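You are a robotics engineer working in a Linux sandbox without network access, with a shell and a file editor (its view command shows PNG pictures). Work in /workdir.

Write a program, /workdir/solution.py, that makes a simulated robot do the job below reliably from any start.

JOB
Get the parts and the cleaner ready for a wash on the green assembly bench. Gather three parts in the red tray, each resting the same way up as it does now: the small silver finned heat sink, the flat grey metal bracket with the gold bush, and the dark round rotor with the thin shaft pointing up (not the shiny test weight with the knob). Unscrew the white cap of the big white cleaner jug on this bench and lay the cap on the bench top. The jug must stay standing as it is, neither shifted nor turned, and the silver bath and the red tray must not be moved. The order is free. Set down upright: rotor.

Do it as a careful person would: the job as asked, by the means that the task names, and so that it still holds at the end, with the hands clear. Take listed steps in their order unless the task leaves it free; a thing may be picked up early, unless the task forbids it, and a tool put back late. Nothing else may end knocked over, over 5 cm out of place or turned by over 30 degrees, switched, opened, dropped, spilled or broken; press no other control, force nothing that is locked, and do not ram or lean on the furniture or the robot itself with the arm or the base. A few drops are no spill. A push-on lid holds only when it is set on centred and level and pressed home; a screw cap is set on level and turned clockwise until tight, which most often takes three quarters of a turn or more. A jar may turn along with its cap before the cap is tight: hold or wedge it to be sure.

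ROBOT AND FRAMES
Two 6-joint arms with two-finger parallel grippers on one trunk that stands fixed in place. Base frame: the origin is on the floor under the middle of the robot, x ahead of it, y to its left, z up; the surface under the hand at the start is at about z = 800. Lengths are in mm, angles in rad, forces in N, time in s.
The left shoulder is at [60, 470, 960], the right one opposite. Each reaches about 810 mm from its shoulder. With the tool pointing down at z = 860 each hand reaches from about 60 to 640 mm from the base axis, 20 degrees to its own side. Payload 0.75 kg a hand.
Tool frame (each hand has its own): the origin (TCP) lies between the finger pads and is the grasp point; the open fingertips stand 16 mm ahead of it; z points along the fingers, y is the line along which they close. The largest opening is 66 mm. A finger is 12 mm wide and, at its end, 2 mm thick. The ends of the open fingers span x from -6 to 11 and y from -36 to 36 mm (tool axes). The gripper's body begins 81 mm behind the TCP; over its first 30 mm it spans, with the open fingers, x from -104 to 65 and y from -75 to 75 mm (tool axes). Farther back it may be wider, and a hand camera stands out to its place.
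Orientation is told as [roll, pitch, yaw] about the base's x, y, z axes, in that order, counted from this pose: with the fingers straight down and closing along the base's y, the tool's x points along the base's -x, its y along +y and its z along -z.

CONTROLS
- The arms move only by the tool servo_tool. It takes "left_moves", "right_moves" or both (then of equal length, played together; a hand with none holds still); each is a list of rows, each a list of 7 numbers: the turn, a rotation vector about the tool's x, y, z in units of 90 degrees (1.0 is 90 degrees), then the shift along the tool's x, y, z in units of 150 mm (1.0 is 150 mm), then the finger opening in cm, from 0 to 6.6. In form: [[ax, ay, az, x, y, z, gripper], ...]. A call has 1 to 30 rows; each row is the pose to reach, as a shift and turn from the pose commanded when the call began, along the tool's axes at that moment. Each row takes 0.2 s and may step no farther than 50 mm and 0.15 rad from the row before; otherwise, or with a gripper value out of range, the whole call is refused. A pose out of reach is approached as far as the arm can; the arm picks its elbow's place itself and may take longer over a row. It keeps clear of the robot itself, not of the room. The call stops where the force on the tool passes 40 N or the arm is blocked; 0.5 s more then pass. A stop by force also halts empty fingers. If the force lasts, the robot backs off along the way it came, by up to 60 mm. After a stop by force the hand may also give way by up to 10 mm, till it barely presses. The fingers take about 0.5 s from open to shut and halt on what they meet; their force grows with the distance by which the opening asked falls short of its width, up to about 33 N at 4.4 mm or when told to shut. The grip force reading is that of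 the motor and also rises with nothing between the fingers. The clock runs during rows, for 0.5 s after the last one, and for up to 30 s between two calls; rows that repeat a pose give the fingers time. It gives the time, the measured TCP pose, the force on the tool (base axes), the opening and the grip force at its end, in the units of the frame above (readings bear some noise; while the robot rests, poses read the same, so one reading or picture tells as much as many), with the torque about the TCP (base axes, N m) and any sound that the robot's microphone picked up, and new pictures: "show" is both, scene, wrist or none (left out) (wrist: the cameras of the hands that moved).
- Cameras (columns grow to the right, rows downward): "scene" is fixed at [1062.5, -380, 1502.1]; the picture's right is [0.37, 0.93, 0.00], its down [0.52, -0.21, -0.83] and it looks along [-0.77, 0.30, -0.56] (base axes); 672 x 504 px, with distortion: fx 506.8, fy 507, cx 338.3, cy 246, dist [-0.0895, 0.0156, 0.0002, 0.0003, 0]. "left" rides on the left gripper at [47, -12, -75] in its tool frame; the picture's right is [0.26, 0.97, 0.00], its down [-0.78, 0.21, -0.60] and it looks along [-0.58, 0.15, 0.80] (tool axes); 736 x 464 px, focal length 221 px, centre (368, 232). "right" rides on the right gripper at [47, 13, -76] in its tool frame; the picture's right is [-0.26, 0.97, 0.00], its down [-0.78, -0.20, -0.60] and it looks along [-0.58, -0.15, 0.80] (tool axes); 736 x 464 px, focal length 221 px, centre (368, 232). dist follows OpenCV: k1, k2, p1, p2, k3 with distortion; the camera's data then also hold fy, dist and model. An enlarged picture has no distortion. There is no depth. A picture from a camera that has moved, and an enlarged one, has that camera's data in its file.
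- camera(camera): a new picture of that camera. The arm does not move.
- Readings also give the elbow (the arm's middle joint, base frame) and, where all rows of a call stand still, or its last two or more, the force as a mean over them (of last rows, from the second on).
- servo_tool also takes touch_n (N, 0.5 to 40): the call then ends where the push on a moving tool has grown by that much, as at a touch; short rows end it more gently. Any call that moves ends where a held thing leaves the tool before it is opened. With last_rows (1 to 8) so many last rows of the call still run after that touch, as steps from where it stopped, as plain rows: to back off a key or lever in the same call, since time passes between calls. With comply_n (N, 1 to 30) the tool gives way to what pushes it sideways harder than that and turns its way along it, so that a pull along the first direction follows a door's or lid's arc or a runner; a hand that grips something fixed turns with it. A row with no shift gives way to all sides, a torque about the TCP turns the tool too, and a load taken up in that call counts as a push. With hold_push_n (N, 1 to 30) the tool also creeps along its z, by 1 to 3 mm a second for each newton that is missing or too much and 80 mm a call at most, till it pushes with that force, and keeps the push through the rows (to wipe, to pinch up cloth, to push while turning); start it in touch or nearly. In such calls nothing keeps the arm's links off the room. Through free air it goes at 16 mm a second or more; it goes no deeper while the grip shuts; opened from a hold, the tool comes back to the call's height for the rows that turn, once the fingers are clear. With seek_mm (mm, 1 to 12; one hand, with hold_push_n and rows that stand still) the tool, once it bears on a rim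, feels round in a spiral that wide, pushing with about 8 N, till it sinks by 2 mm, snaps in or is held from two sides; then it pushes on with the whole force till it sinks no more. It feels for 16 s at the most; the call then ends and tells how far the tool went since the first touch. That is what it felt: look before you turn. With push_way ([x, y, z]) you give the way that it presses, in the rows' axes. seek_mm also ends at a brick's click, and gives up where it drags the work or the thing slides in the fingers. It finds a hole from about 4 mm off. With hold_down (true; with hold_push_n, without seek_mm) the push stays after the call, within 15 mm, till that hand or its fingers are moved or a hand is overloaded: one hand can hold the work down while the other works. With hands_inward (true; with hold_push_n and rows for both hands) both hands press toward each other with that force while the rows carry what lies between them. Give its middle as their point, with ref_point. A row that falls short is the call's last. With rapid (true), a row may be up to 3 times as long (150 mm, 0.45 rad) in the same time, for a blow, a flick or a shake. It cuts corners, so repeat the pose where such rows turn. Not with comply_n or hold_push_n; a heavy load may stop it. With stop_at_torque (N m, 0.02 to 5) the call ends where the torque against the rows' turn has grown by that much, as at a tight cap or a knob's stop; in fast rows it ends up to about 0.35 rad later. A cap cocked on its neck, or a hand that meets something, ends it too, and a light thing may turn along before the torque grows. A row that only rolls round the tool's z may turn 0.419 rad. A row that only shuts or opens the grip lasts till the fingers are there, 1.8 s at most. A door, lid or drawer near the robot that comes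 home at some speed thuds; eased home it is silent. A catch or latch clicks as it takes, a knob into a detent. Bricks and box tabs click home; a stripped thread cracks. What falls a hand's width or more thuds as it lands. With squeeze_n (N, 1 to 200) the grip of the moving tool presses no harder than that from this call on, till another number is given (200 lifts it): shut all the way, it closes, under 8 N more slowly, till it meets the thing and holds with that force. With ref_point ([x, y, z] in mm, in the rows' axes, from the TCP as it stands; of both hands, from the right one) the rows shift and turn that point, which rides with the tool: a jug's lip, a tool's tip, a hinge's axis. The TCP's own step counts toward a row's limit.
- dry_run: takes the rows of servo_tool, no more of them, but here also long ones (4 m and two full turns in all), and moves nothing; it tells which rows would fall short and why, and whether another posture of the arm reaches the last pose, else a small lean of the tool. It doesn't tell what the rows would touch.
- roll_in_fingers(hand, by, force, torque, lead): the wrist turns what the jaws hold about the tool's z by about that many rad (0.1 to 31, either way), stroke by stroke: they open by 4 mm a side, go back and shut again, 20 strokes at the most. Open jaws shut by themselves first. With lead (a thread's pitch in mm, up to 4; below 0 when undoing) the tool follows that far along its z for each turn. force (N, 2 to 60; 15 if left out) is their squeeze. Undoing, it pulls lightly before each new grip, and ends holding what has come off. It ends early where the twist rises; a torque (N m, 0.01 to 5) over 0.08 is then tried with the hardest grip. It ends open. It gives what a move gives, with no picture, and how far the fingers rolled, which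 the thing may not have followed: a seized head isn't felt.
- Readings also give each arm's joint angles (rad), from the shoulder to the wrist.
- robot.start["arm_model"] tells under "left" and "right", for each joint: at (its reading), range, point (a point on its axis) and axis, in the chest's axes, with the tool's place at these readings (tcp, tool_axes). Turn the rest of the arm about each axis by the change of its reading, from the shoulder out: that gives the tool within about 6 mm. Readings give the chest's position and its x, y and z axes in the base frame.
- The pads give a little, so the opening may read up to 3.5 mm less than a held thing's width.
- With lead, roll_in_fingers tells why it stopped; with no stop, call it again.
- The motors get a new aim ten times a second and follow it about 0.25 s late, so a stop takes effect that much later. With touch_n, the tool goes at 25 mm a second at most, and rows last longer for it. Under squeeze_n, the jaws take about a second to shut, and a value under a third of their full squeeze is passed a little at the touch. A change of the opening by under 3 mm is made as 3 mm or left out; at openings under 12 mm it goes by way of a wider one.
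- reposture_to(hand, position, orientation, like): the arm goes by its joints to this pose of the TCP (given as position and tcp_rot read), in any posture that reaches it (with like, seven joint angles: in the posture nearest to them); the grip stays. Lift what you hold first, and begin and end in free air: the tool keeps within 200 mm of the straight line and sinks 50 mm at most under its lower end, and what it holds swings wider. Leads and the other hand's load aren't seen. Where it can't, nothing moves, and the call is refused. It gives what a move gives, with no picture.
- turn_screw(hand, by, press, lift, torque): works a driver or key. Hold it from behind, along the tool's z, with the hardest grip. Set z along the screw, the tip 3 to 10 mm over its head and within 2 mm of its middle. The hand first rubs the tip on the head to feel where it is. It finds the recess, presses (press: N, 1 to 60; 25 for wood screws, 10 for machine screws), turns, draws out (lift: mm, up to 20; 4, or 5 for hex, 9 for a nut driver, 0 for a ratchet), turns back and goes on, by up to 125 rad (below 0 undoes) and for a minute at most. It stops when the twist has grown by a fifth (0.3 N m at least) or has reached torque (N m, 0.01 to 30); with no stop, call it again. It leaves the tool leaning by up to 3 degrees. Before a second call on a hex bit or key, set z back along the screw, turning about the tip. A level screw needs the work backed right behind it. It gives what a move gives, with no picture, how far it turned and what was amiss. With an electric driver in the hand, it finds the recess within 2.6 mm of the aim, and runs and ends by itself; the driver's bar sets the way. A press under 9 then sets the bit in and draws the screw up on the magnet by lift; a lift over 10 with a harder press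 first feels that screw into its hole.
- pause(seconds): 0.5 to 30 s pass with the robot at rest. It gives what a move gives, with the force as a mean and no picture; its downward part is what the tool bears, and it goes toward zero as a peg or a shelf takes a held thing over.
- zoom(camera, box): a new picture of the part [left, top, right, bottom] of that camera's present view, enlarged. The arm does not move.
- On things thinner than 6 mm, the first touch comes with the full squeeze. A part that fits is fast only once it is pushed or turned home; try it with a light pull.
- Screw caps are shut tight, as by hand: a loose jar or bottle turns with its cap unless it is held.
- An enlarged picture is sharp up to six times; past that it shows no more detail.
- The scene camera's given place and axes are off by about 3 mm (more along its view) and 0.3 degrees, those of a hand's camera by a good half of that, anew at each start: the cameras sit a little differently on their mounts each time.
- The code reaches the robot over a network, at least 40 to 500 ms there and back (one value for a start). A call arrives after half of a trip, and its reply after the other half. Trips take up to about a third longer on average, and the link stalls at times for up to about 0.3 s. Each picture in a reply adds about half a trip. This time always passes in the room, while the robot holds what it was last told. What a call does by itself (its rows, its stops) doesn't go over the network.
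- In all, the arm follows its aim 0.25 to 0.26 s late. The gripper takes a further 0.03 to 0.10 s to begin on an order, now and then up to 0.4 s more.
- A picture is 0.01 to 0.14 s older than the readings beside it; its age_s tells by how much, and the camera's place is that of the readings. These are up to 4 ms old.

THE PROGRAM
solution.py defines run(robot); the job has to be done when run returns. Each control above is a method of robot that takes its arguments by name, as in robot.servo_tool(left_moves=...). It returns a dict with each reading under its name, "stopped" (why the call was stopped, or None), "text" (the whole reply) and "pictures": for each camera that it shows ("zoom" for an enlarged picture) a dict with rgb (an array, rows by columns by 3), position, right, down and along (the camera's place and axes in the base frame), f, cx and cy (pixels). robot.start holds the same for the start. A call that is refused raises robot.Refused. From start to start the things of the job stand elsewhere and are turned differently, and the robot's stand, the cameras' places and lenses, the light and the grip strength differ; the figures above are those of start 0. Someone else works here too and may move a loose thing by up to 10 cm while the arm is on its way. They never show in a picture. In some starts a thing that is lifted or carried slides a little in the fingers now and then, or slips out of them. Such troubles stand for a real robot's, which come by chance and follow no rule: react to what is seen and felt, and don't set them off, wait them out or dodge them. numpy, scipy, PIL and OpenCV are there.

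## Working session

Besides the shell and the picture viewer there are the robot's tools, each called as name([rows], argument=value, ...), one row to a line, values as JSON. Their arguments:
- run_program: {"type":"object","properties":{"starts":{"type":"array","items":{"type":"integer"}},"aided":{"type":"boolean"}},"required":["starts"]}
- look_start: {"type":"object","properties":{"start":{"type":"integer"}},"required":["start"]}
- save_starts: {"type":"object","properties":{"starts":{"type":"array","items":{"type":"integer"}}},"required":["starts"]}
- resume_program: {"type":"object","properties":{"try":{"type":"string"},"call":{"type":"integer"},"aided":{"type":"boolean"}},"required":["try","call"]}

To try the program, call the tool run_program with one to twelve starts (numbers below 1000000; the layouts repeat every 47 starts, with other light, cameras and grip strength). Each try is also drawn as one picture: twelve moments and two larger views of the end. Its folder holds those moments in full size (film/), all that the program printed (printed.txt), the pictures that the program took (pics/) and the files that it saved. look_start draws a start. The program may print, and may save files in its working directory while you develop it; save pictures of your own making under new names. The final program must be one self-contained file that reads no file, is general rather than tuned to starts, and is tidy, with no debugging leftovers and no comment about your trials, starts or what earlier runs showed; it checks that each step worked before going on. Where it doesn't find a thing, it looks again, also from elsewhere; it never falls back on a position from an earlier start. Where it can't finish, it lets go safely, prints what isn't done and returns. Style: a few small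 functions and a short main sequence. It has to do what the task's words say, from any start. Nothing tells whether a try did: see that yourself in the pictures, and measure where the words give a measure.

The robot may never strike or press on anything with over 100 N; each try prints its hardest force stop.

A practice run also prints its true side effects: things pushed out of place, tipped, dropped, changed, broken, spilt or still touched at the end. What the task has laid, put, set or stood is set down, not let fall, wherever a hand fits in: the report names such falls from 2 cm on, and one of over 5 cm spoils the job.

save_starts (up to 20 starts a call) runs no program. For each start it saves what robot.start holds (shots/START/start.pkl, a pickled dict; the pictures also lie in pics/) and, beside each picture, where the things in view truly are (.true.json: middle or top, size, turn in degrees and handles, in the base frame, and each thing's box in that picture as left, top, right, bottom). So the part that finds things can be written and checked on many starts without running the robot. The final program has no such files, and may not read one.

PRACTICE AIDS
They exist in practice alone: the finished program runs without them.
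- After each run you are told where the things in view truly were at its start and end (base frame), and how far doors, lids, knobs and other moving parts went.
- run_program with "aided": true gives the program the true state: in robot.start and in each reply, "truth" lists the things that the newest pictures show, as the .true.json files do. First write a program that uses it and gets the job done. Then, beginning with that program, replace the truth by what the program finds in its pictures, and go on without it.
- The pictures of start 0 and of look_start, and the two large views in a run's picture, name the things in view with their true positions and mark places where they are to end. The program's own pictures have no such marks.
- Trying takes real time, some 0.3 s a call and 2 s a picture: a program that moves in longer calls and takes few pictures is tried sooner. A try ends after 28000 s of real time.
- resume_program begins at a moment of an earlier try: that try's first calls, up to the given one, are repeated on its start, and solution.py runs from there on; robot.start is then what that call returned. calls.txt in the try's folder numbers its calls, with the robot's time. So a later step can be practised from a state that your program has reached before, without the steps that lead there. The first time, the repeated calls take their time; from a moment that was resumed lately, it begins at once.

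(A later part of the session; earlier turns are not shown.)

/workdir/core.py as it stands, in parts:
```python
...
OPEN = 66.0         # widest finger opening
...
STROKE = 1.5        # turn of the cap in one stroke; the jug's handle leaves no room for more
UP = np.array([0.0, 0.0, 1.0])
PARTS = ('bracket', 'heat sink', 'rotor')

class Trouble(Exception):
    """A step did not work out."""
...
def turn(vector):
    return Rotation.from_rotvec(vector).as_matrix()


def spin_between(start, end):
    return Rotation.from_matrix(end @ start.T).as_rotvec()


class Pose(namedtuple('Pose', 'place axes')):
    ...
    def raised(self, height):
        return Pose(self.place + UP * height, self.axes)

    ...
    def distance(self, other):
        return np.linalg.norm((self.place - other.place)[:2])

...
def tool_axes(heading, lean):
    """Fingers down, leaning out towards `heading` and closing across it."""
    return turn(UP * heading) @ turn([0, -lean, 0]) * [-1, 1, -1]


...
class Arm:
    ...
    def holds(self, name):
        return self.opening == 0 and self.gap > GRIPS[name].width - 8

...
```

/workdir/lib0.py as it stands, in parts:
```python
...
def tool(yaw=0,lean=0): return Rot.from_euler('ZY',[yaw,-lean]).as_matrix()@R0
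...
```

```bash
cd /workdir; cat dbg.py; cat mk.sh; cat lg.sh; cat kin.py; cat lib0.py; ls runs
```

```text
# ======== development only ========
import pickle as _pk, time as _time, traceback as _tb
np.set_printoptions(suppress=True, precision=1, linewidth=200)
_TN = {'heat sink':'heat sink','bracket':'bracket','rotor':'magnet rotor','tray':'tray','bath':'cleaner jug cap','jug':'cleaner jug cap','cap':'cleaner jug cap'}
_T, _S = {}, {'t': 0, 'n': 0, 'calls': 0}
_log = open('log.txt', 'w')
def _p(*a): print(f"[{_S['calls']} {_S['t']:.0f}s]", *a, file=_log, flush=True)
def _tr(name):
    t = _T.get(_TN[name]); return f"true {t['centre']} {t.get('yaw')} tilt {t.get('tilt')}" if t else ''
def _ps(p): return f"{p.place} {np.degrees(p.yaw):.0f}"
class _Spy:
    def __init__(s, r): s._r = r; s.start = r.start; s.Refused = r.Refused; s._t(r.start)
    def _t(s, rep):
        for t in rep.get('truth') or []: _T[t['name']] = t
        _S['t'] = rep.get('time_s', _S['t']); _S['rep'] = rep
    def __getattr__(s, k):
        def f(*a, **kw):
            rep = getattr(s._r, k)(*a, **kw); _S['calls'] += 1; s._t(rep)
            if rep.get('stopped') or 'short' in rep['text'] or 'measured one' in rep['text'] or 'sound' in rep['text'].lower():
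                _p('   TEXT', ' / '.join(l for l in rep['text'].split('\n') if not l.startswith(('left_', 'right_', 'chest', 'time_s')))[:400])
            return rep
        return f
def _wrap(owner, name, after):
    old = getattr(owner, name) if isinstance(owner, type) else globals()[name]
    def new(*a, **k):
        try: r = old(*a, **k)
        except Trouble as e: after(e, *a, **k); raise
        after(r, *a, **k); return r
    setattr(owner, name, new) if isinstance(owner, type) else globals().__setitem__(name, new)
def _mv(r, a, target, *x, **k):
    rep = _S['rep']; s = a.side
    _p('     move', s[0], target.place, 'err', a.pose.place - target.place, np.degrees(spin_between(target.axes, a.pose.axes)), 'F', np.array(rep[s+'_force']).round(), 'g', a.gap, 'q', np.array(rep[s+'_joint angles'])[[0,1,3,4,5,6]], r or '')
_wrap(Arm, 'move', _mv)
_wrap(Arm, 'grip', lambda r, a, o: _p('   grip', round(o), '->', a.gap, a.pose.place, 'F', np.array(_S['rep'][a.side+'_force']).round()))
_wrap(Arm, 'roll', lambda r, a, o: _p('   roll', o, a.gap, a.pose.place, 'F', np.array(_S['rep'][a.side+'_force']).round(), 'Tz', _S['rep'][a.side+'_wrist_torque'][2], _capt(a, o)))
def _capt(a, o):
    if o < 0 or not _T: return ''
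    a.robot.zoom(camera='left', box=[200,40,540,260]); return _tr('cap') + str(_T['cleaner jug'])[22:75]
def _keep(r, *a, **k): _S['pic'] = r
_wrap(Arm, 'look', _keep)
_sc = []
_wrap(None, 'matches', lambda r, *a, **k: _sc.append(round(float(best_of(r)[0]), 2)))
def _ins(r, a, name, guess, *x, **k):
    _S['n'] += 1
    _pk.dump(dict(name=name, pic=_S['pic'], guess=tuple(guess), tcp=a.reading.place, side=a.side, truth=dict(_T), seen=None if isinstance(r, Exception) else tuple(r)), open(f"ins{_S['n']:02d}.pkl", 'wb'))
    _p(f"INSPECT {_S['n']}", name, list(_sc), r if isinstance(r, Exception) else _ps(r), 'guess', _ps(guess), _tr(name), 'skew', np.degrees(Rotation.from_matrix(a.skew).as_rotvec())); _sc.clear()
_wrap(Arm, 'inspect', _ins)
def _fd(r, j, arm, name, *x, **k): _p('FIND', name, list(_sc), r if isinstance(r, Exception) else _ps(r), _tr(name)); _sc.clear()
_wrap(Job, 'find', _fd)
_wrap(None, 'best_grip', lambda r, arm, name, *x: _p('GRIP', name, 'angle', round(np.degrees(r.yaw)), 'lean', round(float(np.arccos(-r.axes[2,2])), 2)))
_run = run
def run(robot):
    try: _run(_Spy(robot))
    except Exception: _p(_tb.format_exc()); print(_tb.format_exc()[-600:])
    _p('END')
#!/bin/sh
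cat core.py dbg.py > solution.py
#!/bin/sh
# lg.sh run from to
f=$(ls -d runs/$1*)/log.txt
sed -e 's/right joints allow.*\]//; s/  */ /g; s/\[ /[/g; s/ \]/]/g' $f | awk -v a=$2 -v b=$3 '{split($1,x,"["); n=x[2]+0; if(n>=a&&n<=b)print}' | cut -c1-${4:-190}
import numpy as np
from scipy.spatial.transform import Rotation as Rot
def fk(model,q,chest=(0,0,960)):
    p=np.array(model['tcp'],float); R=np.array(model['tool_axes']).T
    for j in range(6,-1,-1):
        a=np.array(model['axis'][j],float)
        if not a.any(): continue
        T=Rot.from_rotvec(a/np.linalg.norm(a)*(q[j]-model['at'][j])).as_matrix(); o=np.array(model['point'][j])
        p=o+T@(p-o); R=T@R
    return p+chest,R
def ik(model,p,R,q):
    from scipy.optimize import least_squares
    def res(x):
        a,B=fk(model,x); return np.r_[a-p,200*Rot.from_matrix(B@R.T).as_rotvec(),x[2]]
    return least_squares(res,q).x
import numpy as np, json, pickle, cv2
from scipy.spatial.transform import Rotation as Rot
R0=np.diag([-1.,1,-1])
def rpy(a): return Rot.from_euler('xyz',a).as_matrix()@R0
def tool(yaw=0,lean=0): return Rot.from_euler('ZY',[yaw,-lean]).as_matrix()@R0
class Arm:
    def __init__(s,robot,side):
        s.robot,s.side=robot,side; s.gap=6.6; s.take(robot.start); s.cp,s.cR=s.p.copy(),s.R.copy()
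    def take(s,r):
        s.r=r; s.p=np.array(r[s.side+'_position']); s.R=rpy(r[s.side+'_tcp_rot']); s.q=np.array(r[s.side+'_joint angles'])
        s.F=np.array(r[s.side+'_force']); s.T=np.array(r[s.side+'_wrist_torque']); s.g=r[s.side+'_finger_gap']
    def go(s,p,R,gap=None,step=30,hold=1,**kw):
        if gap is not None: s.gap=gap
        d=s.cR.T@(np.array(p)-s.cp); w=Rot.from_matrix(s.cR.T@R).as_rotvec()
        n=int(max(1,np.ceil(np.linalg.norm(d)/step),np.ceil(np.linalg.norm(w)/0.14)))
        rows=[[*(w*k/n/(np.pi/2)),*(d*k/n/150),s.gap] for k in range(1,n+1)]
        rows+=[rows[-1]]*hold
        r=s.robot.servo_tool(**{s.side+'_moves':rows},**kw); s.take(r); s.cp,s.cR=np.array(p,float),R
        s.log(); return r
    def log(s):
        print(s.side,'t',s.r['time_s'],'cmd',s.cp.round(1),'err',(s.p-s.cp).round(1),np.degrees(Rot.from_matrix(s.R@s.cR.T).as_rotvec()).round(1),'F',s.F,'T',s.T,'g',s.g,s.r[s.side+'_grasp_force'],'q',s.q,s.r['stopped'])
def truth(r): return {t['name']:t for t in r['truth']}
def settle(A,p,R,n=3,tol=1.5,**kw):
    A.go(p,R,**kw)
    for i in range(n):
        e=np.array(p)-A.p; w=Rot.from_matrix(R@A.R.T)
        if np.linalg.norm(e)<tol: break
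        A.go(A.cp+e,w.as_matrix()@A.cR)
def tell(r,*names):
    T=truth(r)
    print('   TRUTH',[(n,T[n]['centre'],T[n].get('yaw'),T[n].get('tilt')) for n in names if n in T])
003_start19
003_start24
004_start19
004_start3
005_start19
006_start19
006_start3
006_start7
007_start0
007_start19
008_start19
008_start20
008_start6
009_start3
010_start3
011_start3
012_start3
013_start3
```

```bash
cd /workdir; sed -n 262,330p core.py
```

```text
    def changed(x):
        return Pose(middle + x[:3] + turn(x[3:]) @ (start.place - middle), turn(x[3:]) @ start.axes)

    change = np.zeros(6)
    for reach in np.array([2.5, 2, 1.5, 1, .7, .5]) * shape.grain * scale + .7:
        offsets = np.linspace(-reach, reach, 41)
        points, normals, spots, fit, weights = edges(pic, planes, shape, changed(change), offsets, half)
        fit = np.nan_to_num(fit) * np.exp(-.3 * (offsets / reach) ** 2)
        targets = spots[np.arange(len(fit)), fit.argmax(1)]
        trust = np.sqrt(40 * weights / weights.sum()) * (fit.max(1) > .2)

        def errors(x):
            miss = ((project(pic, changed(x).of(points)) - targets) * normals).sum(1)
            return np.append(np.arctan(miss / (reach / 3)) * trust, x / give)
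        change = least_squares(errors, change, method='lm', x_scale=[1, 1, 1, .02, .02, .02], max_nfev=40).x
    *_, fit, weights = edges(pic, planes, shape, changed(change), np.array([-1, 0, 1]) * max(.5, .4 * scale), half)
    fit = fit.max(1)
    return np.nansum(fit * weights) / max(weights[~np.isnan(fit)].sum(), .6 * weights.sum()), changed(change)


def matches(pic, shape, centre, reach, slack=.005, keep=4):
    """Scores and poses of the best matches within `reach` of `centre`."""
    return [refine(pic, shape, start, slack) for start in search(pic, shape, centre, reach, keep)]


def best_of(scored):
    return max(scored, key=lambda entry: entry[0])


# ---------------------------------------------------------------- arms

class Arm:
    """One arm. It trails its commands, so each move starts from where the tool is measured to be."""

    def __init__(self, robot, side):
        self.robot, self.side = robot, side
        self.shoulder = robot.start['chest position'] + np.array([60, 470 if side == 'left' else -470, 0])
        self.opening = OPEN
        self.skew = np.eye(3)       # how the hand is turned from its reading; this goes round with the shoulder
        self.read(robot.start)
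        self.aim, self.home, self.camera = self.reading.axes, self.reading, robot.start['pictures'][side]

    def read(self, reply):
        axes = Rotation.from_euler('xyz', reply[self.side + '_tcp_rot']).as_matrix() * [-1, 1, -1]
        self.reading = Pose(np.array(reply[self.side + '_position'], float), axes)
        self.gap = reply[self.side + '_finger_gap']

    def bearing(self, place):
        return np.arctan2(place[..., 1] - self.shoulder[1], place[..., 0] - self.shoulder[0])

    @property
    def pose(self):
        around = turn(UP * self.bearing(self.reading.place))
        return Pose(self.reading.place, around @ self.skew @ around.T @ self.reading.axes)

    def play(self, shift, spin, shares):
        """Shift and turn (base axes) row by row; tells why the arm stopped, if it did."""
        way = np.append(spin @ self.aim / (np.pi / 2), shift @ self.aim / 150)
        rows = [[*(way * share).tolist(), self.opening / 10] for share in shares]
        reply = self.robot.servo_tool(**{self.side + '_moves': rows})
        self.read(reply)
        reset = reply['stopped'] or 'the measured one' in reply['text']
        self.aim = self.reading.axes if reset else turn(spin * shares[-1]) @ self.aim
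        return reply['stopped']

    def move(self, target, step=45):
        """One smooth move towards the target, at most `step` mm a row."""
        shift, spin = target.place - self.pose.place, spin_between(self.pose.axes, target.axes)
```

```bash
cd /workdir; ./lg.sh 013 0 75 200
```

```text
[1 0s] FIND bath [0.67] [402.3 263.7 800.] -0 true [404.0, 261.0, 1108.0] 0.0 tilt 0
[2 0s] FIND bracket [0.83] [557.3 -239.4 800.] 158 true [559.0, -241.0, 811.0] -22.0 tilt 0
[3 0s] FIND heat sink [0.89] [398.9 -346.4 800.] 24 true [401.0, -349.0, 811.0] -156.0 tilt 0
[4 0s] FIND rotor [0.91] [613.3 -113.9 800.] -0 true [615.0, -116.0, 825.0] 161.0 tilt 0
[5 0s] FIND tray [0.95] [476.9 30.5 800.] -1 true [478.0, 27.0, 811.0] 180.0 tilt 0
[6 10s] move r [392.8 -70.5 1060.] err [-1.3 -2.8 -3.6] [-0.9 0.3 -0.5] F [-10. -14. -4.] g 66.0 q [0.9 0.2 1.3 -0. 1.1 0.] 
[7 11s] move r [392.8 -70.5 1060.] err [-1. 0.4 -0.4] [-0.3 -0. 0.5] F [-9. -10. -4.] g 66.0 q [0.9 0.2 1.3 -0. 1.1 -0.] 
[8 11s] INSPECT 1 tray [0.95] [478.5 27.6 796.6] -1 guess [476.9 30.5 800.] -1 true [478.0, 27.0, 811.0] 180.0 tilt 0 skew [-2. 0. 2.2]
[8 11s] GRIP bracket angle 180 lean 0.33
[9 16s] move r [553.6 -237.9 937.9] err [-1.3 2.1 3.3] [-0.6 -2.7 0.1] F [-18. -11. -3.] g 66.0 q [0.5 0.5 1.2 -0.3 1.2 1.1] 
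[10 17s] move r [553.6 -237.9 897.9] err [4.1 0.6 5.1] [0.1 -0.6 -0.5] F [4. 2. 6.] g 66.0 q [0.5 0.6 1.2 -0.3 1.1 1.1] 
[11 17s] INSPECT 2 bracket [0.92] [561.5 -241.3 797.8] 158 guess [557.3 -239.4 800.] 158 true [559.0, -241.0, 811.0] -22.0 tilt 0 skew [-1.3 0.1 2.2]
[12 19s] move r [552.3 -237.5 851.4] err [1.1 -1.6 -0.2] [0.4 0.3 -0.2] F [4. 1. 7.] g 66.0 q [0.5 0.7 1.3 -0.3 1. 1.1] 
[13 21s] move r [561.3 -241.2 827.] err [-4.5 0.4 -3.5] [-0.4 0.4 0.2] F [-10. -5. 4.] g 66.0 q [0.5 0.7 1.3 -0.3 0.9 1.1] 
[14 22s] move r [561.3 -241.2 827.] err [0.1 -0.8 -1.4] [-0. 0.1 -0.3] F [-18. -9. 2.] g 66.0 q [0.5 0.7 1.3 -0.3 0.9 1.1] 
[15 23s] move r [561.3 -241.2 827.] err [0.6 -0.5 -1.] [-0.1 0.1 0.1] F [-15. -8. 2.] g 66.0 q [0.5 0.7 1.3 -0.3 0.9 1.1] 
[16 24s] grip 44 -> 44.0 [562. -241.6 826.] F [-13. -7. 2.]
[17 25s] move r [561.3 -241.2 823.] err [1. -0.2 3.1] [-0. 0. 0.1] F [-7. -5. 4.] g 44.0 q [0.5 0.7 1.3 -0.3 0.9 1.1] 
[18 26s] grip 0 -> 34.2 [562.7 -241.6 826.] F [-3. -2. 6.]
[19 29s] TEXT / stopped in row 4 (right hand): the held thing left the tool; the commanded pose is now the measured one
[19 29s] move r [562.7 -241.6 896.] err [-2.9 -1.2 -25.5] [-1. 2.1 -0.4] F [4. 4. 1.] g 0.0 q [0.5 0.7 1.2 -0.3 1.1 1.1] stopped in row 4 (right hand): the held thing left the tool; the commanded pose
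[20 30s] grip 66 -> 65.6 [560.4 -243.3 870.8] F [1. -0. 0.]
[21 32s] move r [560.4 -243.3 930.8] err [-3.3 -2. -19.5] [-1.2 1.7 0.] F [0. 0. -9.] g 65.6 q [0.5 0.6 1.2 -0.3 1.2 1.] 
[22 34s] TEXT right hand out of reach, approached as far as the arm can: row 6 (row 6: the arm is stretched; short by 26.0 mm and 0.0 rad) / 
[22 34s] move r [557.1 -245.3 1158.5] err [-1. 0.7 -62.4] [1.5 -2. 0.2] F [-14. -6. -6.] g 65.6 q [0.5 0.8 0.3 -0.3 1.9 0.8] 
[23 34s] TEXT right hand out of reach, approached as far as the arm can: row 1 (row 1: the arm is stretched; short by 15.0 mm and 0.017 rad) / 
[23 34s] move r [557.1 -245.3 1158.5] err [-1. 0.7 -62.3] [1.5 -2. 0.2] F [-2. -1. 0.] g 65.6 q [0.5 0.8 0.3 -0.3 1.9 0.8] 
[24 36s] TEXT right hand out of reach, approached as far as the arm can: row 1 (row 1: the arm is stretched; short by 15.0 mm and 0.017 rad) / 
[24 36s] move r [557.1 -245.3 1158.5] err [-1.9 0.3 -60.4] [1.5 -2.1 0.1] F [-11. -6. -5.] g 65.6 q [0.5 0.8 0.3 -0.3 1.9 0.8] 
[25 36s] TEXT right hand out of reach, approached as far as the arm can: row 1 (row 1: the arm is stretched; short by 14.0 mm and 0.017 rad) / 
[25 36s] move r [557.1 -245.3 1158.5] err [-1.7 0.3 -63.2] [1.3 -1.7 0.2] F [0. -0. 1.] g 65.6 q [0.5 0.8 0.3 -0.3 1.9 0.8] 
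[26 37s] TEXT right hand out of reach, approached as far as the arm can: row 1 (row 1: the arm is stretched; short by 14.0 mm and 0.0 rad) / 
[26 37s] move r [557.1 -245.3 1158.5] err [-1.3 0.5 -68.5] [0.9 -1.2 0.2] F [1. 1. -1.] g 65.6 q [0.5 0.8 0.3 -0.3 1.9 0.8] 
[27 41s] move r [300.3 -469.5 1158.5] err [-0.4 -10.5 -53.4] [-2.7 -2.2 2.1] F [13. 1. 6.] g 65.6 q [-0. -0.4 1.8 -0. 1.7 -0.] 
[28 42s] move r [300.3 -469.5 1158.5] err [-14.5 -8. 0.] [-0. -0.5 0.8] F [-9. 2. -12.] g 65.6 q [-0.1 -0.4 1.6 0. 1.9 -0.] 
[29 43s] move r [300.3 -469.5 1158.5] err [-1.5 -1.5 4.1] [0.2 0.4 -0.] F [-9. -1. -13.] g 65.6 q [-0. -0.3 1.6 0. 1.9 0.] 
[30 43s] FIND bracket [0.82] [554.2 -244.2 800.] 159 true [554.0, -243.0, 811.0] -21.0 tilt 0
[30 43s] GRIP bracket angle 180 lean 0.33
[31 49s] move r [550.5 -242.8 937.9] err [27.6 26.9 65.5] [4.4 0.9 -1.4] F [-25. -14. -8.] g 65.6 q [0.5 0.7 0.8 -0.2 1.5 1.] 
[32 50s] move r [550.5 -242.8 897.9] err [15.7 10. -20.5] [-0.6 0.9 -1.1] F [20. 12. -1.] g 65.6 q [0.5 0.7 1.2 -0.3 1.1 1.] 
[33 51s] move r [550.5 -242.8 897.9] err [-2.3 -0. -6.6] [-0.4 -0.1 -0.1] F [20. 12. -1.] g 65.6 q [0.5 0.6 1.3 -0.3 1.1 1.] 
[34 51s] INSPECT 3 bracket [0.92] [556.7 -243.6 797.7] 158 guess [554.2 -244.2 800.] 159 true [554.0, -243.0, 811.0] -21.0 tilt 0 skew [-1.3 0.1 2.2]
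[35 53s] move r [547.5 -240. 851.3] err [7.9 3.1 24.2] [1. -1.7 0.1] F [0. -0. 5.] g 65.6 q [0.5 0.6 1.3 -0.3 1. 1.1] 
[36 54s] move r [547.5 -240. 851.3] err [4.6 2.6 -2.] [0.2 -0.2 0.1] F [2. 0. 5.] g 65.6 q [0.5 0.7 1.3 -0.3 1. 1.1] 
[37 55s] move r [547.5 -240. 851.3] err [-2.2 -0.5 -11.2] [-0.5 0.8 0.1] F [5. 3. 0.] g 65.6 q [0.5 0.7 1.4 -0.3 1. 1.1] 
[38 56s] move r [547.5 -240. 851.3] err [-3.6 -1.3 -11.5] [-0.7 1.1 0.] F [15. 8. -6.] g 65.6 q [0.5 0.7 1.4 -0.3 1. 1.1] 
[39 57s] move r [547.5 -240. 851.3] err [-3. -0.6 -0.5] [-0.1 0.3 0.] F [18. 10. -4.] g 65.6 q [0.5 0.6 1.4 -0.3 1. 1.1] 
[40 59s] move r [556.5 -243.5 826.9] err [2.1 4.1 21.] [1. -1.4 0.1] F [-16. -9. 2.] g 65.6 q [0.5 0.7 1.3 -0.3 0.9 1.1] 
[41 60s] move r [556.5 -243.5 826.9] err [5.4 1.8 -0.3] [0.1 -0.2 -0.1] F [-17. -10. 2.] g 65.6 q [0.5 0.7 1.3 -0.3 0.9 1.1] 
[42 61s] move r [556.5 -243.5 826.9] err [1.8 -0.5 -6.8] [-0.3 0.4 -0.] F [11. 7. 0.] g 65.6 q [0.5 0.7 1.3 -0.3 0.9 1.1] 
[43 62s] move r [556.5 -243.5 826.9] err [-1.2 -2.1 -8.9] [-0.3 0.7 -0.4] F [21. 10. -3.] g 65.8 q [0.5 0.7 1.4 -0.3 0.9 1.1] 
[44 63s] move r [556.5 -243.5 826.9] err [-3. -2.4 -5.] [-0.5 0.5 0.1] F [20. 11. -6.] g 65.6 q [0.5 0.7 1.4 -0.3 0.9 1.1] 
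[45 64s] grip 66 -> 65.6 [553. -245.9 821.8] F [19. 12. -5.]
[46 66s] move r [553. -245.9 881.8] err [-8.2 -4.7 -1.8] [-0.1 0. 0.4] F [6. 3. -7.] g 65.6 q [0.5 0.6 1.4 -0.3 1. 1.] 
[47 68s] move r [544.8 -250.6 1158.5] err [-41.9 -26.2 17.2] [1.3 -1.8 0.3] F [-22. -12. -19.] g 65.6 q [0.5 0.4 0.6 -0.2 1.9 0.8] 
[48 70s] TEXT right hand out of reach, approached as far as the arm can: row 1 (row 1: the arm is stretched; short by 11.0 mm and 0.0 rad) / 
[48 70s] move r [544.8 -250.6 1158.5] err [-28.9 -20.7 15.] [0.8 -1.4 -0.4] F [1. 1. 5.] g 65.6 q [0.5 0.6 0.3 -0.3 2. 0.8] 
[49 71s] TEXT right hand out of reach, approached as far as the arm can: row 1 (row 1: the arm is stretched; short by 19.0 mm and 0.017 rad) / 
[49 71s] move r [544.8 -250.6 1158.5] err [-28.5 -20.4 14.1] [0.8 -1.4 -0.2] F [0. -0. 3.] g 65.6 q [0.5 0.6 0.3 -0.3 2. 0.8] 
[50 72s] TEXT right hand out of reach, approached as far as the arm can: row 1 (row 1: the arm is stretched; short by 18.0 mm and 0.017 rad) / 
[50 72s] move r [544.8 -250.6 1158.5] err [-26.7 -19.7 10.1] [0.5 -1.2 -0.1] F [5. 4. 7.] g 65.6 q [0.5 0.6 0.3 -0.3 2. 0.8] 
[51 73s] TEXT right hand out of reach, approached as far as the arm can: row 1 (row 1: the arm is stretched; short by 17.0 mm and 0.017 rad) / 
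[51 73s] move r [544.8 -250.6 1158.5] err [-27.4 -19.8 11.9] [0.7 -1.3 -0.2] F [-11. -6. -6.] g 65.6 q [0.5 0.6 0.3 -0.3 2. 0.8] 
[52 76s] move r [300.3 -469.5 1158.5] err [16.4 9.3 -84.2] [-4.8 -3. 3.6] F [13. 2. 7.] g 65.6 q [0.1 -0.4 1.9 -0.1 1.6 0.1] 
[53 77s] move r [300.3 -469.5 1158.5] err [-19. -14.8 -13.9] [0.7 1.1 1.4] F [2. 1. -8.] g 65.6 q [-0.1 -0.4 1.7 0. 1.9 -0.1] 
[54 78s] move r [300.3 -469.5 1158.5] err [-9.4 -3.8 12.] [0.6 -1. 0.] F [-9. -1. -12.] g 65.6 q [-0. -0.4 1.6 0. 1.9 0.] 
[55 79s] move r [300.3 -469.5 1158.5] err [1.3 1.7 5.] [0.3 0. 0.1] F [-10. -0. -10.] g 65.6 q [-0. -0.3 1.6 0. 1.9 0.] 
[56 79s] FIND bracket [0.82] [554.2 -244.2 800.] 159 true [554.0, -243.0, 811.0] -21.0 tilt 0
[56 79s] GRIP heat sink angle 0 lean 0.22
[57 84s] move r [403.4 -344.3 933.] err [49. 34.3 54.7] [-4. -4.6 -3.4] F [-10. -6. -1.] g 65.6 q [0.4 0.1 1.7 -0.1 1.1 0.1] 
[58 85s] move r [403.4 -344.3 893.] err [27.5 20.7 -7.9] [-1.3 -1.3 1.9] F [1. 2. 6.] g 65.6 q [0.4 0.2 2. 0. 0.7 -0.1] 
[59 86s] move r [403.4 -344.3 893.] err [-1.8 -2.3 -24.2] [-0.3 2. 0.6] F [14. 6. -5.] g 65.6 q [0.3 0.1 2.1 0.1 0.7 -0.1] 
[60 88s] move r [403.4 -344.3 893.] err [-5. -4.2 0.7] [0.7 0. -0.2] F [14. 5. -3.] g 65.6 q [0.3 0. 2.1 0.1 0.7 -0.1] 
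[61 88s] INSPECT 4 heat sink [0.89] [401.6 -347.9 796.4] 23 guess [398.9 -346.4 800.] 24 true [401.0, -349.0, 811.0] -156.0 tilt 0 skew [-1.1 0.9 2.2]
[62 90s] move r [396.2 -350.2 846.] err [13.8 6.6 14.4] [0.6 -1.4 -0.3] F [2. -0. 6.] g 65.6 q [0.3 0.1 2.2 0. 0.6 -0.1] 
[63 91s] move r [396.2 -350.2 846.] err [3.8 3.9 -3.9] [0.3 -0.3 0.1] F [2. 2. 6.] g 65.6 q [0.3 0.1 2.2 0. 0.5 -0.1] 
[64 92s] move r [396.2 -350.2 846.] err [-2. 0.8 -7.7] [-0.3 0.7 0.2] F [7. 3. -2.] g 65.6 q [0.3 0.1 2.2 0. 0.6 -0.1] 
[65 93s] move r [396.2 -350.2 846.] err [-3.7 -2.8 -6.4] [-0.5 1.1 -0.1] F [12. 6. -7.] g 65.6 q [0.3 0.1 2.2 0. 0.6 -0.1] 
[66 94s] move r [396.2 -350.2 846.] err [-3.1 -2.3 0.6] [-0.1 0.2 0.1] F [10. 4. -8.] g 65.6 q [0.3 0.1 2.2 0.1 0.6 -0.1] 
[67 95s] move r [402.2 -347.6 820.7] err [4.3 2.8 13.4] [0.5 -1. -0.5] F [-11. -4. 5.] g 65.6 q [0.3 0.2 2.2 0. 0.5 -0.1] 
[68 97s] move r [402.2 -347.6 820.7] err [4. 2.6 -1.8] [-0.2 -0.2 0.] F [-12. -4. 5.] g 65.6 q [0.3 0.2 2.2 0. 0.5 -0.1] 
[69 98s] move r [402.2 -347.6 820.7] err [4.3 1.8 -2.3] [0.1 -0.2 0.6] F [4. 3. 1.] g 65.6 q [0.3 0.2 2.2 0.1 0.5 -0.1] 
[70 98s] move r [402.2 -347.6 820.7] err [2.8 0.5 -2.8] [0.4 -0.2 -0.4] F [16. 6. -1.] g 65.6 q [0.3 0.2 2.2 0.1 0.5 -0.1] 
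[71 100s] move r [402.2 -347.6 820.7] err [-1.4 -2.3 -2.8] [0.1 0.1 -0.8] F [16. 4. -4.] g 65.6 q [0.3 0.2 2.2 0.1 0.5 -0.1] 
[72 101s] grip 58 -> 58.6 [399.3 -348.9 818.2] F [13. 5. -4.]
[73 102s] move r [402.2 -347.6 816.7] err [-3. -1.3 1.6] [-0.3 0.3 -0.4] F [1. -0. -2.] g 58.6 q [0.3 0.2 2.2 0. 0.5 -0.1] 
[74 103s] grip 0 -> 39.2 [398.7 -348.1 818.2] F [-0. 2. 0.]
[75 105s] move r [398.7 -348.1 888.2] err [-18.8 -10.7 -10.1] [-0.1 1.1 -0.2] F [3. 2. -10.] g 39.2 q [0.3 0. 2.2 0. 0.7 -0.1] 
```

View /workdir/start0/pics/000_scene.png

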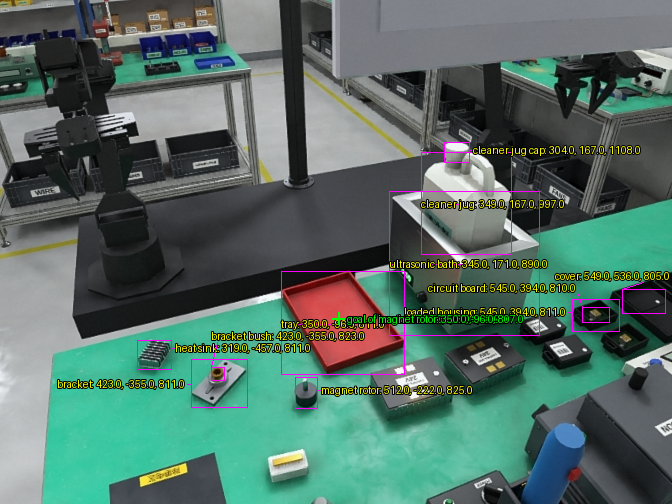

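```bash
cd /workdir; sed -n 328,380p core.py; python - <<'E'
import pickle
s=pickle.load(open('shots/3/start.pkl','rb'))
print(s.keys())
import pprint
pprint.pprint(s['arm_model']['right'],width=200)
print(s['text'][:1500])
E
```

```text
    def move(self, target, step=45):
        """One smooth move towards the target, at most `step` mm a row."""
        shift, spin = target.place - self.pose.place, spin_between(self.pose.axes, target.axes)
        rows = int(np.pi / 2 * max(np.linalg.norm(shift) / step, np.linalg.norm(spin) / .14)) + 1
        shares = (1 - np.cos(np.linspace(0, np.pi, rows + 1))) / 2
        for first in range(0, rows, 30):
            stopped = self.play(shift, spin, shares[first + 1:first + 31] - shares[first])
            if stopped:
                raise Trouble(stopped)

    def reach(self, target, within=8, step=45):
        """Move until the tool is measured at the target; returns the distance that is left."""
        for _ in range(5):
            self.move(target, step)
            miss = np.linalg.norm(target.place - self.pose.place)
            if miss < within:
                break
        return miss

    def travel(self, target, over=40):
        """Go up, across and down to the target."""
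        height = max(target.place[2] + over, self.pose.place[2])
        if self.pose.distance(target) > 60:
            if height > self.pose.place[2] + 10:
                self.reach(self.pose.raised(height - self.pose.place[2]), 15)
            self.move(target.raised(over))
        self.reach(target)

    def grip(self, opening):
        self.opening = opening
        self.play(np.zeros(3), np.zeros(3), [1])

    def roll(self, angle):
        """Turn about the fingers' axis, anticlockwise seen from above."""
        rows = int(abs(angle) / .3) + 1
        stopped = self.play(np.zeros(3), -angle * self.aim[:, 2], np.arange(1, rows + 1) / rows)
        if stopped:
            raise Trouble(stopped)

    def holds(self, name):
        return self.opening == 0 and self.gap > GRIPS[name].width - 8

    def lookout(self, centre, height):
        """The pose from which the hand looks down on `centre` from that height."""
        bearing, far = self.bearing(centre), np.linalg.norm((centre - self.shoulder)[:2])
        radius = np.clip(far - .5 * (height - centre[2]), 300, 520)
        place = [*self.shoulder[:2] + radius * np.array([np.cos(bearing), np.sin(bearing)]), height]
        return Pose(np.array(place), tool_axes(bearing, max(np.arctan2(far - radius, height - centre[2]), .15)))

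    def look(self, centre, reach, height):
        """An enlarged picture from the hand's camera, with the fingers marked as hiding the view."""
        pic = enlarge(self.robot, self.side, carried(self.camera, self.home, self.pose), centre, reach, height)
        pic = carried(pic, self.reading, self.pose)
dict_keys(['stopped', 'text', 'time_s', 'left_position', 'left_tcp_rot', 'left_force', 'left_wrist_torque', 'left_finger_gap', 'left_grasp_force', 'left_joint angles', 'left_elbow', 'right_position', 'right_tcp_rot', 'right_force', 'right_wrist_torque', 'right_finger_gap', 'right_grasp_force', 'right_joint angles', 'right_elbow', 'chest position', 'chest axes', 'pictures', 'arm_model'])
{'at': [-0.00052, -0.33685, 0.0, 1.58406, 0.00209, 1.90101, 0.00297],
 'axis': [[0.0, 0.0, 1.0], [0.0004, 1.0, 0.0], [0.0, 0.0, 0.0], [0.0004, 1.0, 0.0], [0.9481, -0.0004, 0.318], [-0.0002, 1.0, 0.002], [-0.0065, 0.002, -1.0]],
 'point': [[60.0, -470.0, -48.1], [60.0, -470.0, 0.0], [60.0, -470.0, 0.0], [17.1, -470.0, 302.8], [206.7, -470.1, 366.4], [301.5, -470.1, 398.2], [300.8, -469.9, 293.5]],
 'range': [[-3.05433, 3.05433], [-1.81514, 1.22173], [0.0, 0.0], [0.03491, 3.10669], [-3.05433, 3.05433], [-1.8326, 2.19911], [-3.05433, 3.05433]],
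 'slides': [False, False, False, False, False, False, False],
 'tcp': [300.3, -469.7, 198.5],
 'tool_axes': [[-1.0, 0.0034, 0.0058], [0.0034, 1.0, 0.002], [-0.0057, 0.002, -1.0]]}
time_s: 0.0
left_position: [300.4, 469.6, 1157.7]
left_tcp_rot: [-0.002, 0.009, -0.003]
left_force: [0.4, 0.3, -0.4]
left_wrist_torque: [0.02, -0.05, 0.0]
left_finger_gap: 66.0
left_grasp_force: 0.1
left_joint angles: [0.0, -0.335, 0.0, 1.587, 0.002, 1.901, -0.003]
left_elbow: [18.0, 470.0, 1263.2]
right_position: [300.3, -469.5, 1158.5]
right_tcp_rot: [0.002, 0.005, -0.004]
right_force: [1.1, 0.8, -0.3]
right_wrist_torque: [0.0, -0.02, -0.03]
right_finger_gap: 66.0
right_grasp_force: 0.0
right_joint angles: [0.0, -0.337, 0.0, 1.585, 0.002, 1.901, 0.003]
right_elbow: [16.8, -470.1, 1262.9]
chest position: [-0.1, -0.0, 959.9]
chest axes: [[1.0, 0.0, 0.0], [0.0, 1.0, 0.0], [0.0, 0.0, 1.0]]
```

```bash
cd /workdir; cp core.py core_v1.py; python - <<'E'
s=open('core.py').read()
a=s.index("class Arm:")
b=s.index("    def holds(self, name):")
new='''def joints_for(shoulder, pose):
    """The angles of an arm's six joints for one or many poses of its tool."""
    wrist = pose.place - HAND * pose.axes[..., 2] - shoulder
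    length = np.linalg.norm(wrist, axis=-1)
    swing, rise = np.arctan2(wrist[..., 1], wrist[..., 0]), np.arcsin(wrist[..., 2] / length)
    fold = np.arccos(np.minimum(length / (2 * LINK), 1))
    forearm = Rotation.from_euler('ZY', np.stack([swing, fold - rise], -1))
    hand = (forearm.inv() * Rotation.from_matrix(pose.axes @ TOOL_ALONG_X.T)).as_euler('XYX')
    return np.concatenate([np.stack([swing, -fold - rise, 2 * fold], -1), hand], -1)


def pose_for(shoulder, joints):
    upper = Rotation.from_euler('ZY', joints[:2]).as_matrix()
    forearm = upper @ turn([0, joints[2], 0])
    hand = forearm @ Rotation.from_euler('XYX', joints[3:]).as_matrix()
    return Pose(shoulder + (LINK * (upper + forearm) + HAND * hand)[:, 0], hand @ TOOL_ALONG_X)


def wrapped(angle, period=2 * np.pi):
    return (angle + period / 2) % period - period / 2


def steps(start, end, stride, twist=.13):
    """Poses along the straight way from one pose to another, evenly spaced."""
    shift, spin = end.place - start.place, spin_between(start.axes, end.axes)
    count = int(max(np.linalg.norm(shift) / stride, np.linalg.norm(spin) / twist)) + 1
    return [Pose(start.place + shift * k / count, turn(spin * k / count) @ start.axes) for k in range(1, count + 1)]


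class Arm:
    """One arm. Each joint trails its command by its friction, so commands lead by as much as was last seen."""

    def __init__(self, robot, side):
        self.robot, self.side = robot, side
        self.shoulder = robot.start['chest position'] + np.array([60, 470 if side == 'left' else -470, 0])
        self.opening = OPEN
        self.skew = np.eye(3)       # how the hand is turned from its reading; this goes round with the shoulder
        self.leads = np.array([-FRICTION, FRICTION])    # for each joint going down and going up
        self.read(robot.start)
        self.aim, self.home, self.camera = self.reading, self.reading, robot.start['pictures'][side]

    def read(self, reply):
        axes = Rotation.from_euler('xyz', reply[self.side + '_tcp_rot']).as_matrix() * [-1, 1, -1]
        self.reading = Pose(np.array(reply[self.side + '_position'], float), axes)
        self.gap = reply[self.side + '_finger_gap']

    def bearing(self, place):
        return np.arctan2(place[..., 1] - self.shoulder[1], place[..., 0] - self.shoulder[0])

    def skew_at(self, place):
        around = turn(UP * self.bearing(place))
        return around @ self.skew @ around.T

    @property
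    def pose(self):
        return Pose(self.reading.place, self.skew_at(self.reading.place) @ self.reading.axes)

    def play(self, aims):
        """Command these poses one after the other; tells why the arm stopped, if it did."""
        for first in range(0, len(aims), 30):
            rows = [[*spin_between(self.aim.axes, aim.axes) @ self.aim.axes / (np.pi / 2),
                     *(aim.place - self.aim.place) @ self.aim.axes / 150, self.opening / 10]
                    for aim in aims[first:first + 30]]
            reply = self.robot.servo_tool(**{self.side + '_moves': np.array(rows).tolist()})
            self.read(reply)
            reset = reply['stopped'] or 'the measured one' in reply['text']
            self.aim = self.reading if reset else aims[first + len(rows) - 1]
            if reset:
                return reply['stopped']

    def move(self, target, stride=40):
        """One straight move to the target, at most `stride` mm a row."""
        path = steps(self.reading, Pose(target.place, self.skew_at(target.place).T @ target.axes), stride)
        last = joints_for(self.shoulder, self.reading)
        lead, aims, ways = wrapped(joints_for(self.shoulder, self.aim) - last), [self.aim], np.full(6, -1)
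        for pose in path + path[-1:]:
            joints = joints_for(self.shoulder, pose)
            moving = np.abs(wrapped(joints - last)) > .001
            ways[moving] = wrapped(joints - last)[moving] > 0
            lead[moving], last[moving] = self.leads[ways, range(6)][moving], joints[moving]
            aims += steps(aims[-1], pose_for(self.shoulder, joints + lead), 48, .145)
        stopped = self.play(aims[1:])
        if stopped:
            raise Trouble(stopped)
        lead = wrapped(joints_for(self.shoulder, self.aim) - joints_for(self.shoulder, self.reading))
        self.dbg = (ways, lead, wrapped(joints_for(self.shoulder, self.reading) - joints))
        self.leads[ways[ways >= 0], ways >= 0] = lead[ways >= 0]

    def reach(self, target, within=8, stride=40):
        """Move until the tool is measured at the target; returns the distance that is left."""
        for _ in range(5):
            self.move(target, stride)
            miss = np.linalg.norm(target.place - self.pose.place)
            if miss < within:
                break
        return miss

    def travel(self, target, over=40):
        """Go up, across and down to the target."""
        height = max(target.place[2] + over, self.pose.place[2])
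        if self.pose.distance(target) > 60:
            if height > self.pose.place[2] + 10:
                self.reach(self.pose.raised(height - self.pose.place[2]), 15)
            self.move(target.raised(over))
        self.reach(target)

    def grip(self, opening):
        self.opening = opening
        self.play([self.aim])

'''
s=s[:a]+new+s[b:]
s=s.replace("UP = np.array([0.0, 0.0, 1.0])\n","""LINK, HAND = 303.0, 200.0   # length of upper arm and forearm, and from the wrist to the grasp point
FRICTION = np.array([.005, .015, .01, .0, .0, .0])    # about how far each joint trails its command
TOOL_ALONG_X = np.array([[0, 0, 1], [0, 1, 0], [-1, 0, 0]])
UP = np.array([0.0, 0.0, 1.0])
""")
open('core.py','w').write(s)
E
cat > exp1.py <<'E'

np.set_printoptions(suppress=True, precision=1, linewidth=200)
def run(robot):
    import pickle
    a = Arm(robot, 'right'); log = open('log.txt','w'); data=[]
    def go(x,y,z,head,lean,n=2,stride=40):
        t = Pose(np.array([x,y,z],float), tool_axes(head,lean))
        for i in range(n):
            a.move(t,stride)
            w,l,e = a.dbg
            data.append((joints_for(a.shoulder,a.reading),w,l,e))
            print(f"{x} {y} {z}", 'err', a.pose.place-t.place, 'ways', ''.join('.-+'[k+1] for k in w), 'lead', (l*1000).round().astype(int), 'qerr', (e*1000).round().astype(int), file=log, flush=True)
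    go(400,-300,1050,.4,.1)
    go(540,-240,940,.45,.33)
    go(550,-238,900,.45,.33,stride=12)
    go(555,-238,880,.45,.33,stride=12)
    go(555,-238,950,.45,.33,stride=12)
    go(555,-238,900,.45,.33,stride=12)
    go(550,-235,900,.45,.33,stride=12)
    go(555,-240,900,.45,.33,stride=12)
    go(470,0,930,.9,.5)
    go(470,0,890,.9,.5,stride=12)
    go(470,0,950,.9,.5,stride=12)
    go(330,-420,930,1.2,.1)
    go(330,-420,880,1.2,.1,stride=12)
    go(333,-417,880,1.2,.1,stride=12)
    go(330,-420,877,1.2,.1,stride=12)
    go(330,-420,950,1.2,.1,stride=12)
    go(400,-350,900,-.6,.2)
    go(400,-350,880,-.6,.2,stride=12)
    go(300,-470,1158,0,0)
    pickle.dump(data,open('data.pkl','wb'))
E
cat core.py exp1.py > solution.py; python - <<'E'
import sys; sys.path.insert(0,'/workdir')
from core import *
import pickle
s=pickle.load(open('shots/3/start.pkl','rb'))
class R: start=s
a=Arm(R,'right'); q=joints_for(a.shoulder,a.reading); print(q, s['right_joint angles']); print(pose_for(a.shoulder,q), a.reading)
E
```

```text
[ 3.97697344e-04 -1.71982055e+00  1.38713177e+00  2.14299234e-03
  1.90847555e+00  5.10762198e-03] [0.0, -0.337, 0.0, 1.585, 0.002, 1.901, 0.003]
Pose(place=array([ 300.3, -469.5, 1158.5]), axes=array([[-0.9999795 ,  0.00400998, -0.00499193],
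       [ 0.00399994,  0.99998996,  0.00201998],
       [ 0.00499998,  0.00199997, -0.9999855 ]])) Pose(place=array([ 300.3, -469.5, 1158.5]), axes=array([[-0.9999795 ,  0.00400998, -0.00499193],
       [ 0.00399994,  0.99998996,  0.00201998],
       [ 0.00499998,  0.00199997, -0.9999855 ]]))
```

run_program(starts=[3,6], aided=true)

```text
start 3: the program ran to its end; ended at 60 s after 38 calls; force stops 0; side effects: none; picture: runs/014_start3/film.png
truly, at the start (base frame, mm): heat sink middle [401.0, -349.0, 811.0], turned -156.0 degrees; tray middle [478.0, 27.0, 811.0], turned 180.0 degrees; bracket middle [559.0, -241.0, 811.0], turned -22.0 degrees; magnet rotor middle [615.0, -116.0, 825.0], turned 161.0 degrees; cleaner jug middle [449.0, 261.0, 997.0], turned 0.0 degrees; assembly bench top top [704.0, 450.0, 800.0], turned -90.0 degrees; cleaner jug cap middle [404.0, 261.0, 1108.0], turned 0.0 degrees; ultrasonic bath middle [445.0, 265.0, 890.0], turned 0.0 degrees
truly, at the end (base frame, mm): heat sink middle [401.0, -349.0, 811.0], turned -156.0 degrees; tray middle [478.0, 27.0, 811.0], turned 180.0 degrees; bracket middle [559.0, -241.0, 811.0], turned -22.0 degrees; magnet rotor middle [615.0, -116.0, 825.0], turned 161.0 degrees; cleaner jug middle [449.0, 261.0, 997.0], turned 0.0 degrees; assembly bench top top [704.0, 450.0, 800.0], turned -90.0 degrees; cleaner jug cap middle [404.0, 261.0, 1108.0], turned 0.0 degrees; ultrasonic bath middle [445.0, 265.0, 890.0], turned 0.0 degrees
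truly, parts that move: bracket bush slides from 0 (shut) to 8 (open) mm: 0 at the start, 0 to 0 on the way, 0 at the end; connector pin row slides from 0 (shut) to 6 (open) mm: 0 at the start, 0 to 0 on the way, 0 at the end; control unit screw slides from 0 (shut) to 6 (open) mm: 6 at the start, 0 to 6 on the way, 6 at the end; control unit lid turns from 0 (shut) to 110 (open) degrees: -0 at the start, -0 to -0 on the way, -0 at the end; ioniser power switch turns from 0 (shut) to 90 (open) degrees: 0 at the start, 0 to 0 on the way, 0 at the end; ultrasonic bath timer knob turns from 0 (shut) to 270 (open) degrees: 0 at the start, 0 to 0 on the way, 0 at the end; ultrasonic bath power button slides from 0 (shut) to 2 (open) mm: -0 at the start, -0 to -0 on the way, -0 at the end; control unit lid turns from 0 (shut) to 110 (open) degrees: -0 at the start, -0 to -0 on the way, -0 at the end

start 6: the program ran to its end; ended at 53 s after 38 calls; force stops 0; side effects: none; picture: runs/014_start6/film.png
truly, at the start (base frame, mm): heat sink middle [414.0, -355.0, 811.0], turned 141.0 degrees; tray middle [373.0, -163.0, 811.0], turned -119.0 degrees; bracket middle [328.0, -474.0, 811.0], turned 37.0 degrees; magnet rotor middle [500.0, -390.0, 825.0], turned 104.0 degrees; cleaner jug middle [349.0, 152.0, 997.0], turned 0.0 degrees; assembly bench top top [604.0, 350.0, 800.0], turned -90.0 degrees; cleaner jug cap middle [304.0, 152.0, 1108.0], turned 0.0 degrees; bracket bush middle [328.0, -474.0, 823.0], slid to 0.0 (shut 0.0, open 8.0); ultrasonic bath middle [345.0, 156.0, 890.0], turned 0.0 degrees; cover middle [549.0, 521.0, 805.0], turned -89.0 degrees; loaded housing middle [545.0, 379.0, 811.0], turned -90.0 degrees; circuit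 board middle [545.0, 379.0, 810.0], turned -90.0 degrees
truly, at the end (base frame, mm): heat sink middle [414.0, -355.0, 811.0], turned 141.0 degrees; tray middle [373.0, -163.0, 811.0], turned -119.0 degrees; bracket middle [328.0, -474.0, 811.0], turned 37.0 degrees; magnet rotor middle [500.0, -390.0, 825.0], turned 104.0 degrees; cleaner jug middle [349.0, 152.0, 997.0], turned 0.0 degrees; assembly bench top top [604.0, 350.0, 800.0], turned -90.0 degrees; cleaner jug cap middle [304.0, 152.0, 1108.0], turned 0.0 degrees; bracket bush middle [328.0, -474.0, 823.0], slid to 0.0 (shut 0.0, open 8.0); ultrasonic bath middle [345.0, 156.0, 890.0], turned 0.0 degrees; cover middle [549.0, 521.0, 805.0], turned -89.0 degrees; loaded housing middle [545.0, 379.0, 811.0], turned -90.0 degrees; circuit board middle [545.0, 379.0, 810.0], turned -90.0 degrees
truly, parts that move: bracket bush slides from 0 (shut) to 8 (open) mm: 0 at the start, 0 to 0 on the way, 0 at the end; connector pin row slides from 0 (shut) to 6 (open) mm: 0 at the start, 0 to 0 on the way, 0 at the end; control unit lid turns from 0 (shut) to 110 (open) degrees: -0 at the start, -0 to -0 on the way, -0 at the end; ultrasonic bath timer knob turns from 0 (shut) to 270 (open) degrees: 0 at the start, 0 to 0 on the way, 0 at the end; ultrasonic bath power button slides from 0 (shut) to 2 (open) mm: -0 at the start, -0 to -0 on the way, -0 at the end; ioniser power switch turns from 0 (shut) to 90 (open) degrees: 0 at the start, 0 to 0 on the way, 0 at the end; control unit lid turns from 0 (shut) to 110 (open) degrees: -0 at the start, -0 to -0 on the way, -0 at the end; control unit lid turns from 0 (shut) to 110 (open) degrees: -0 at the start, -0 to -0 on the way, -0 at the end
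```

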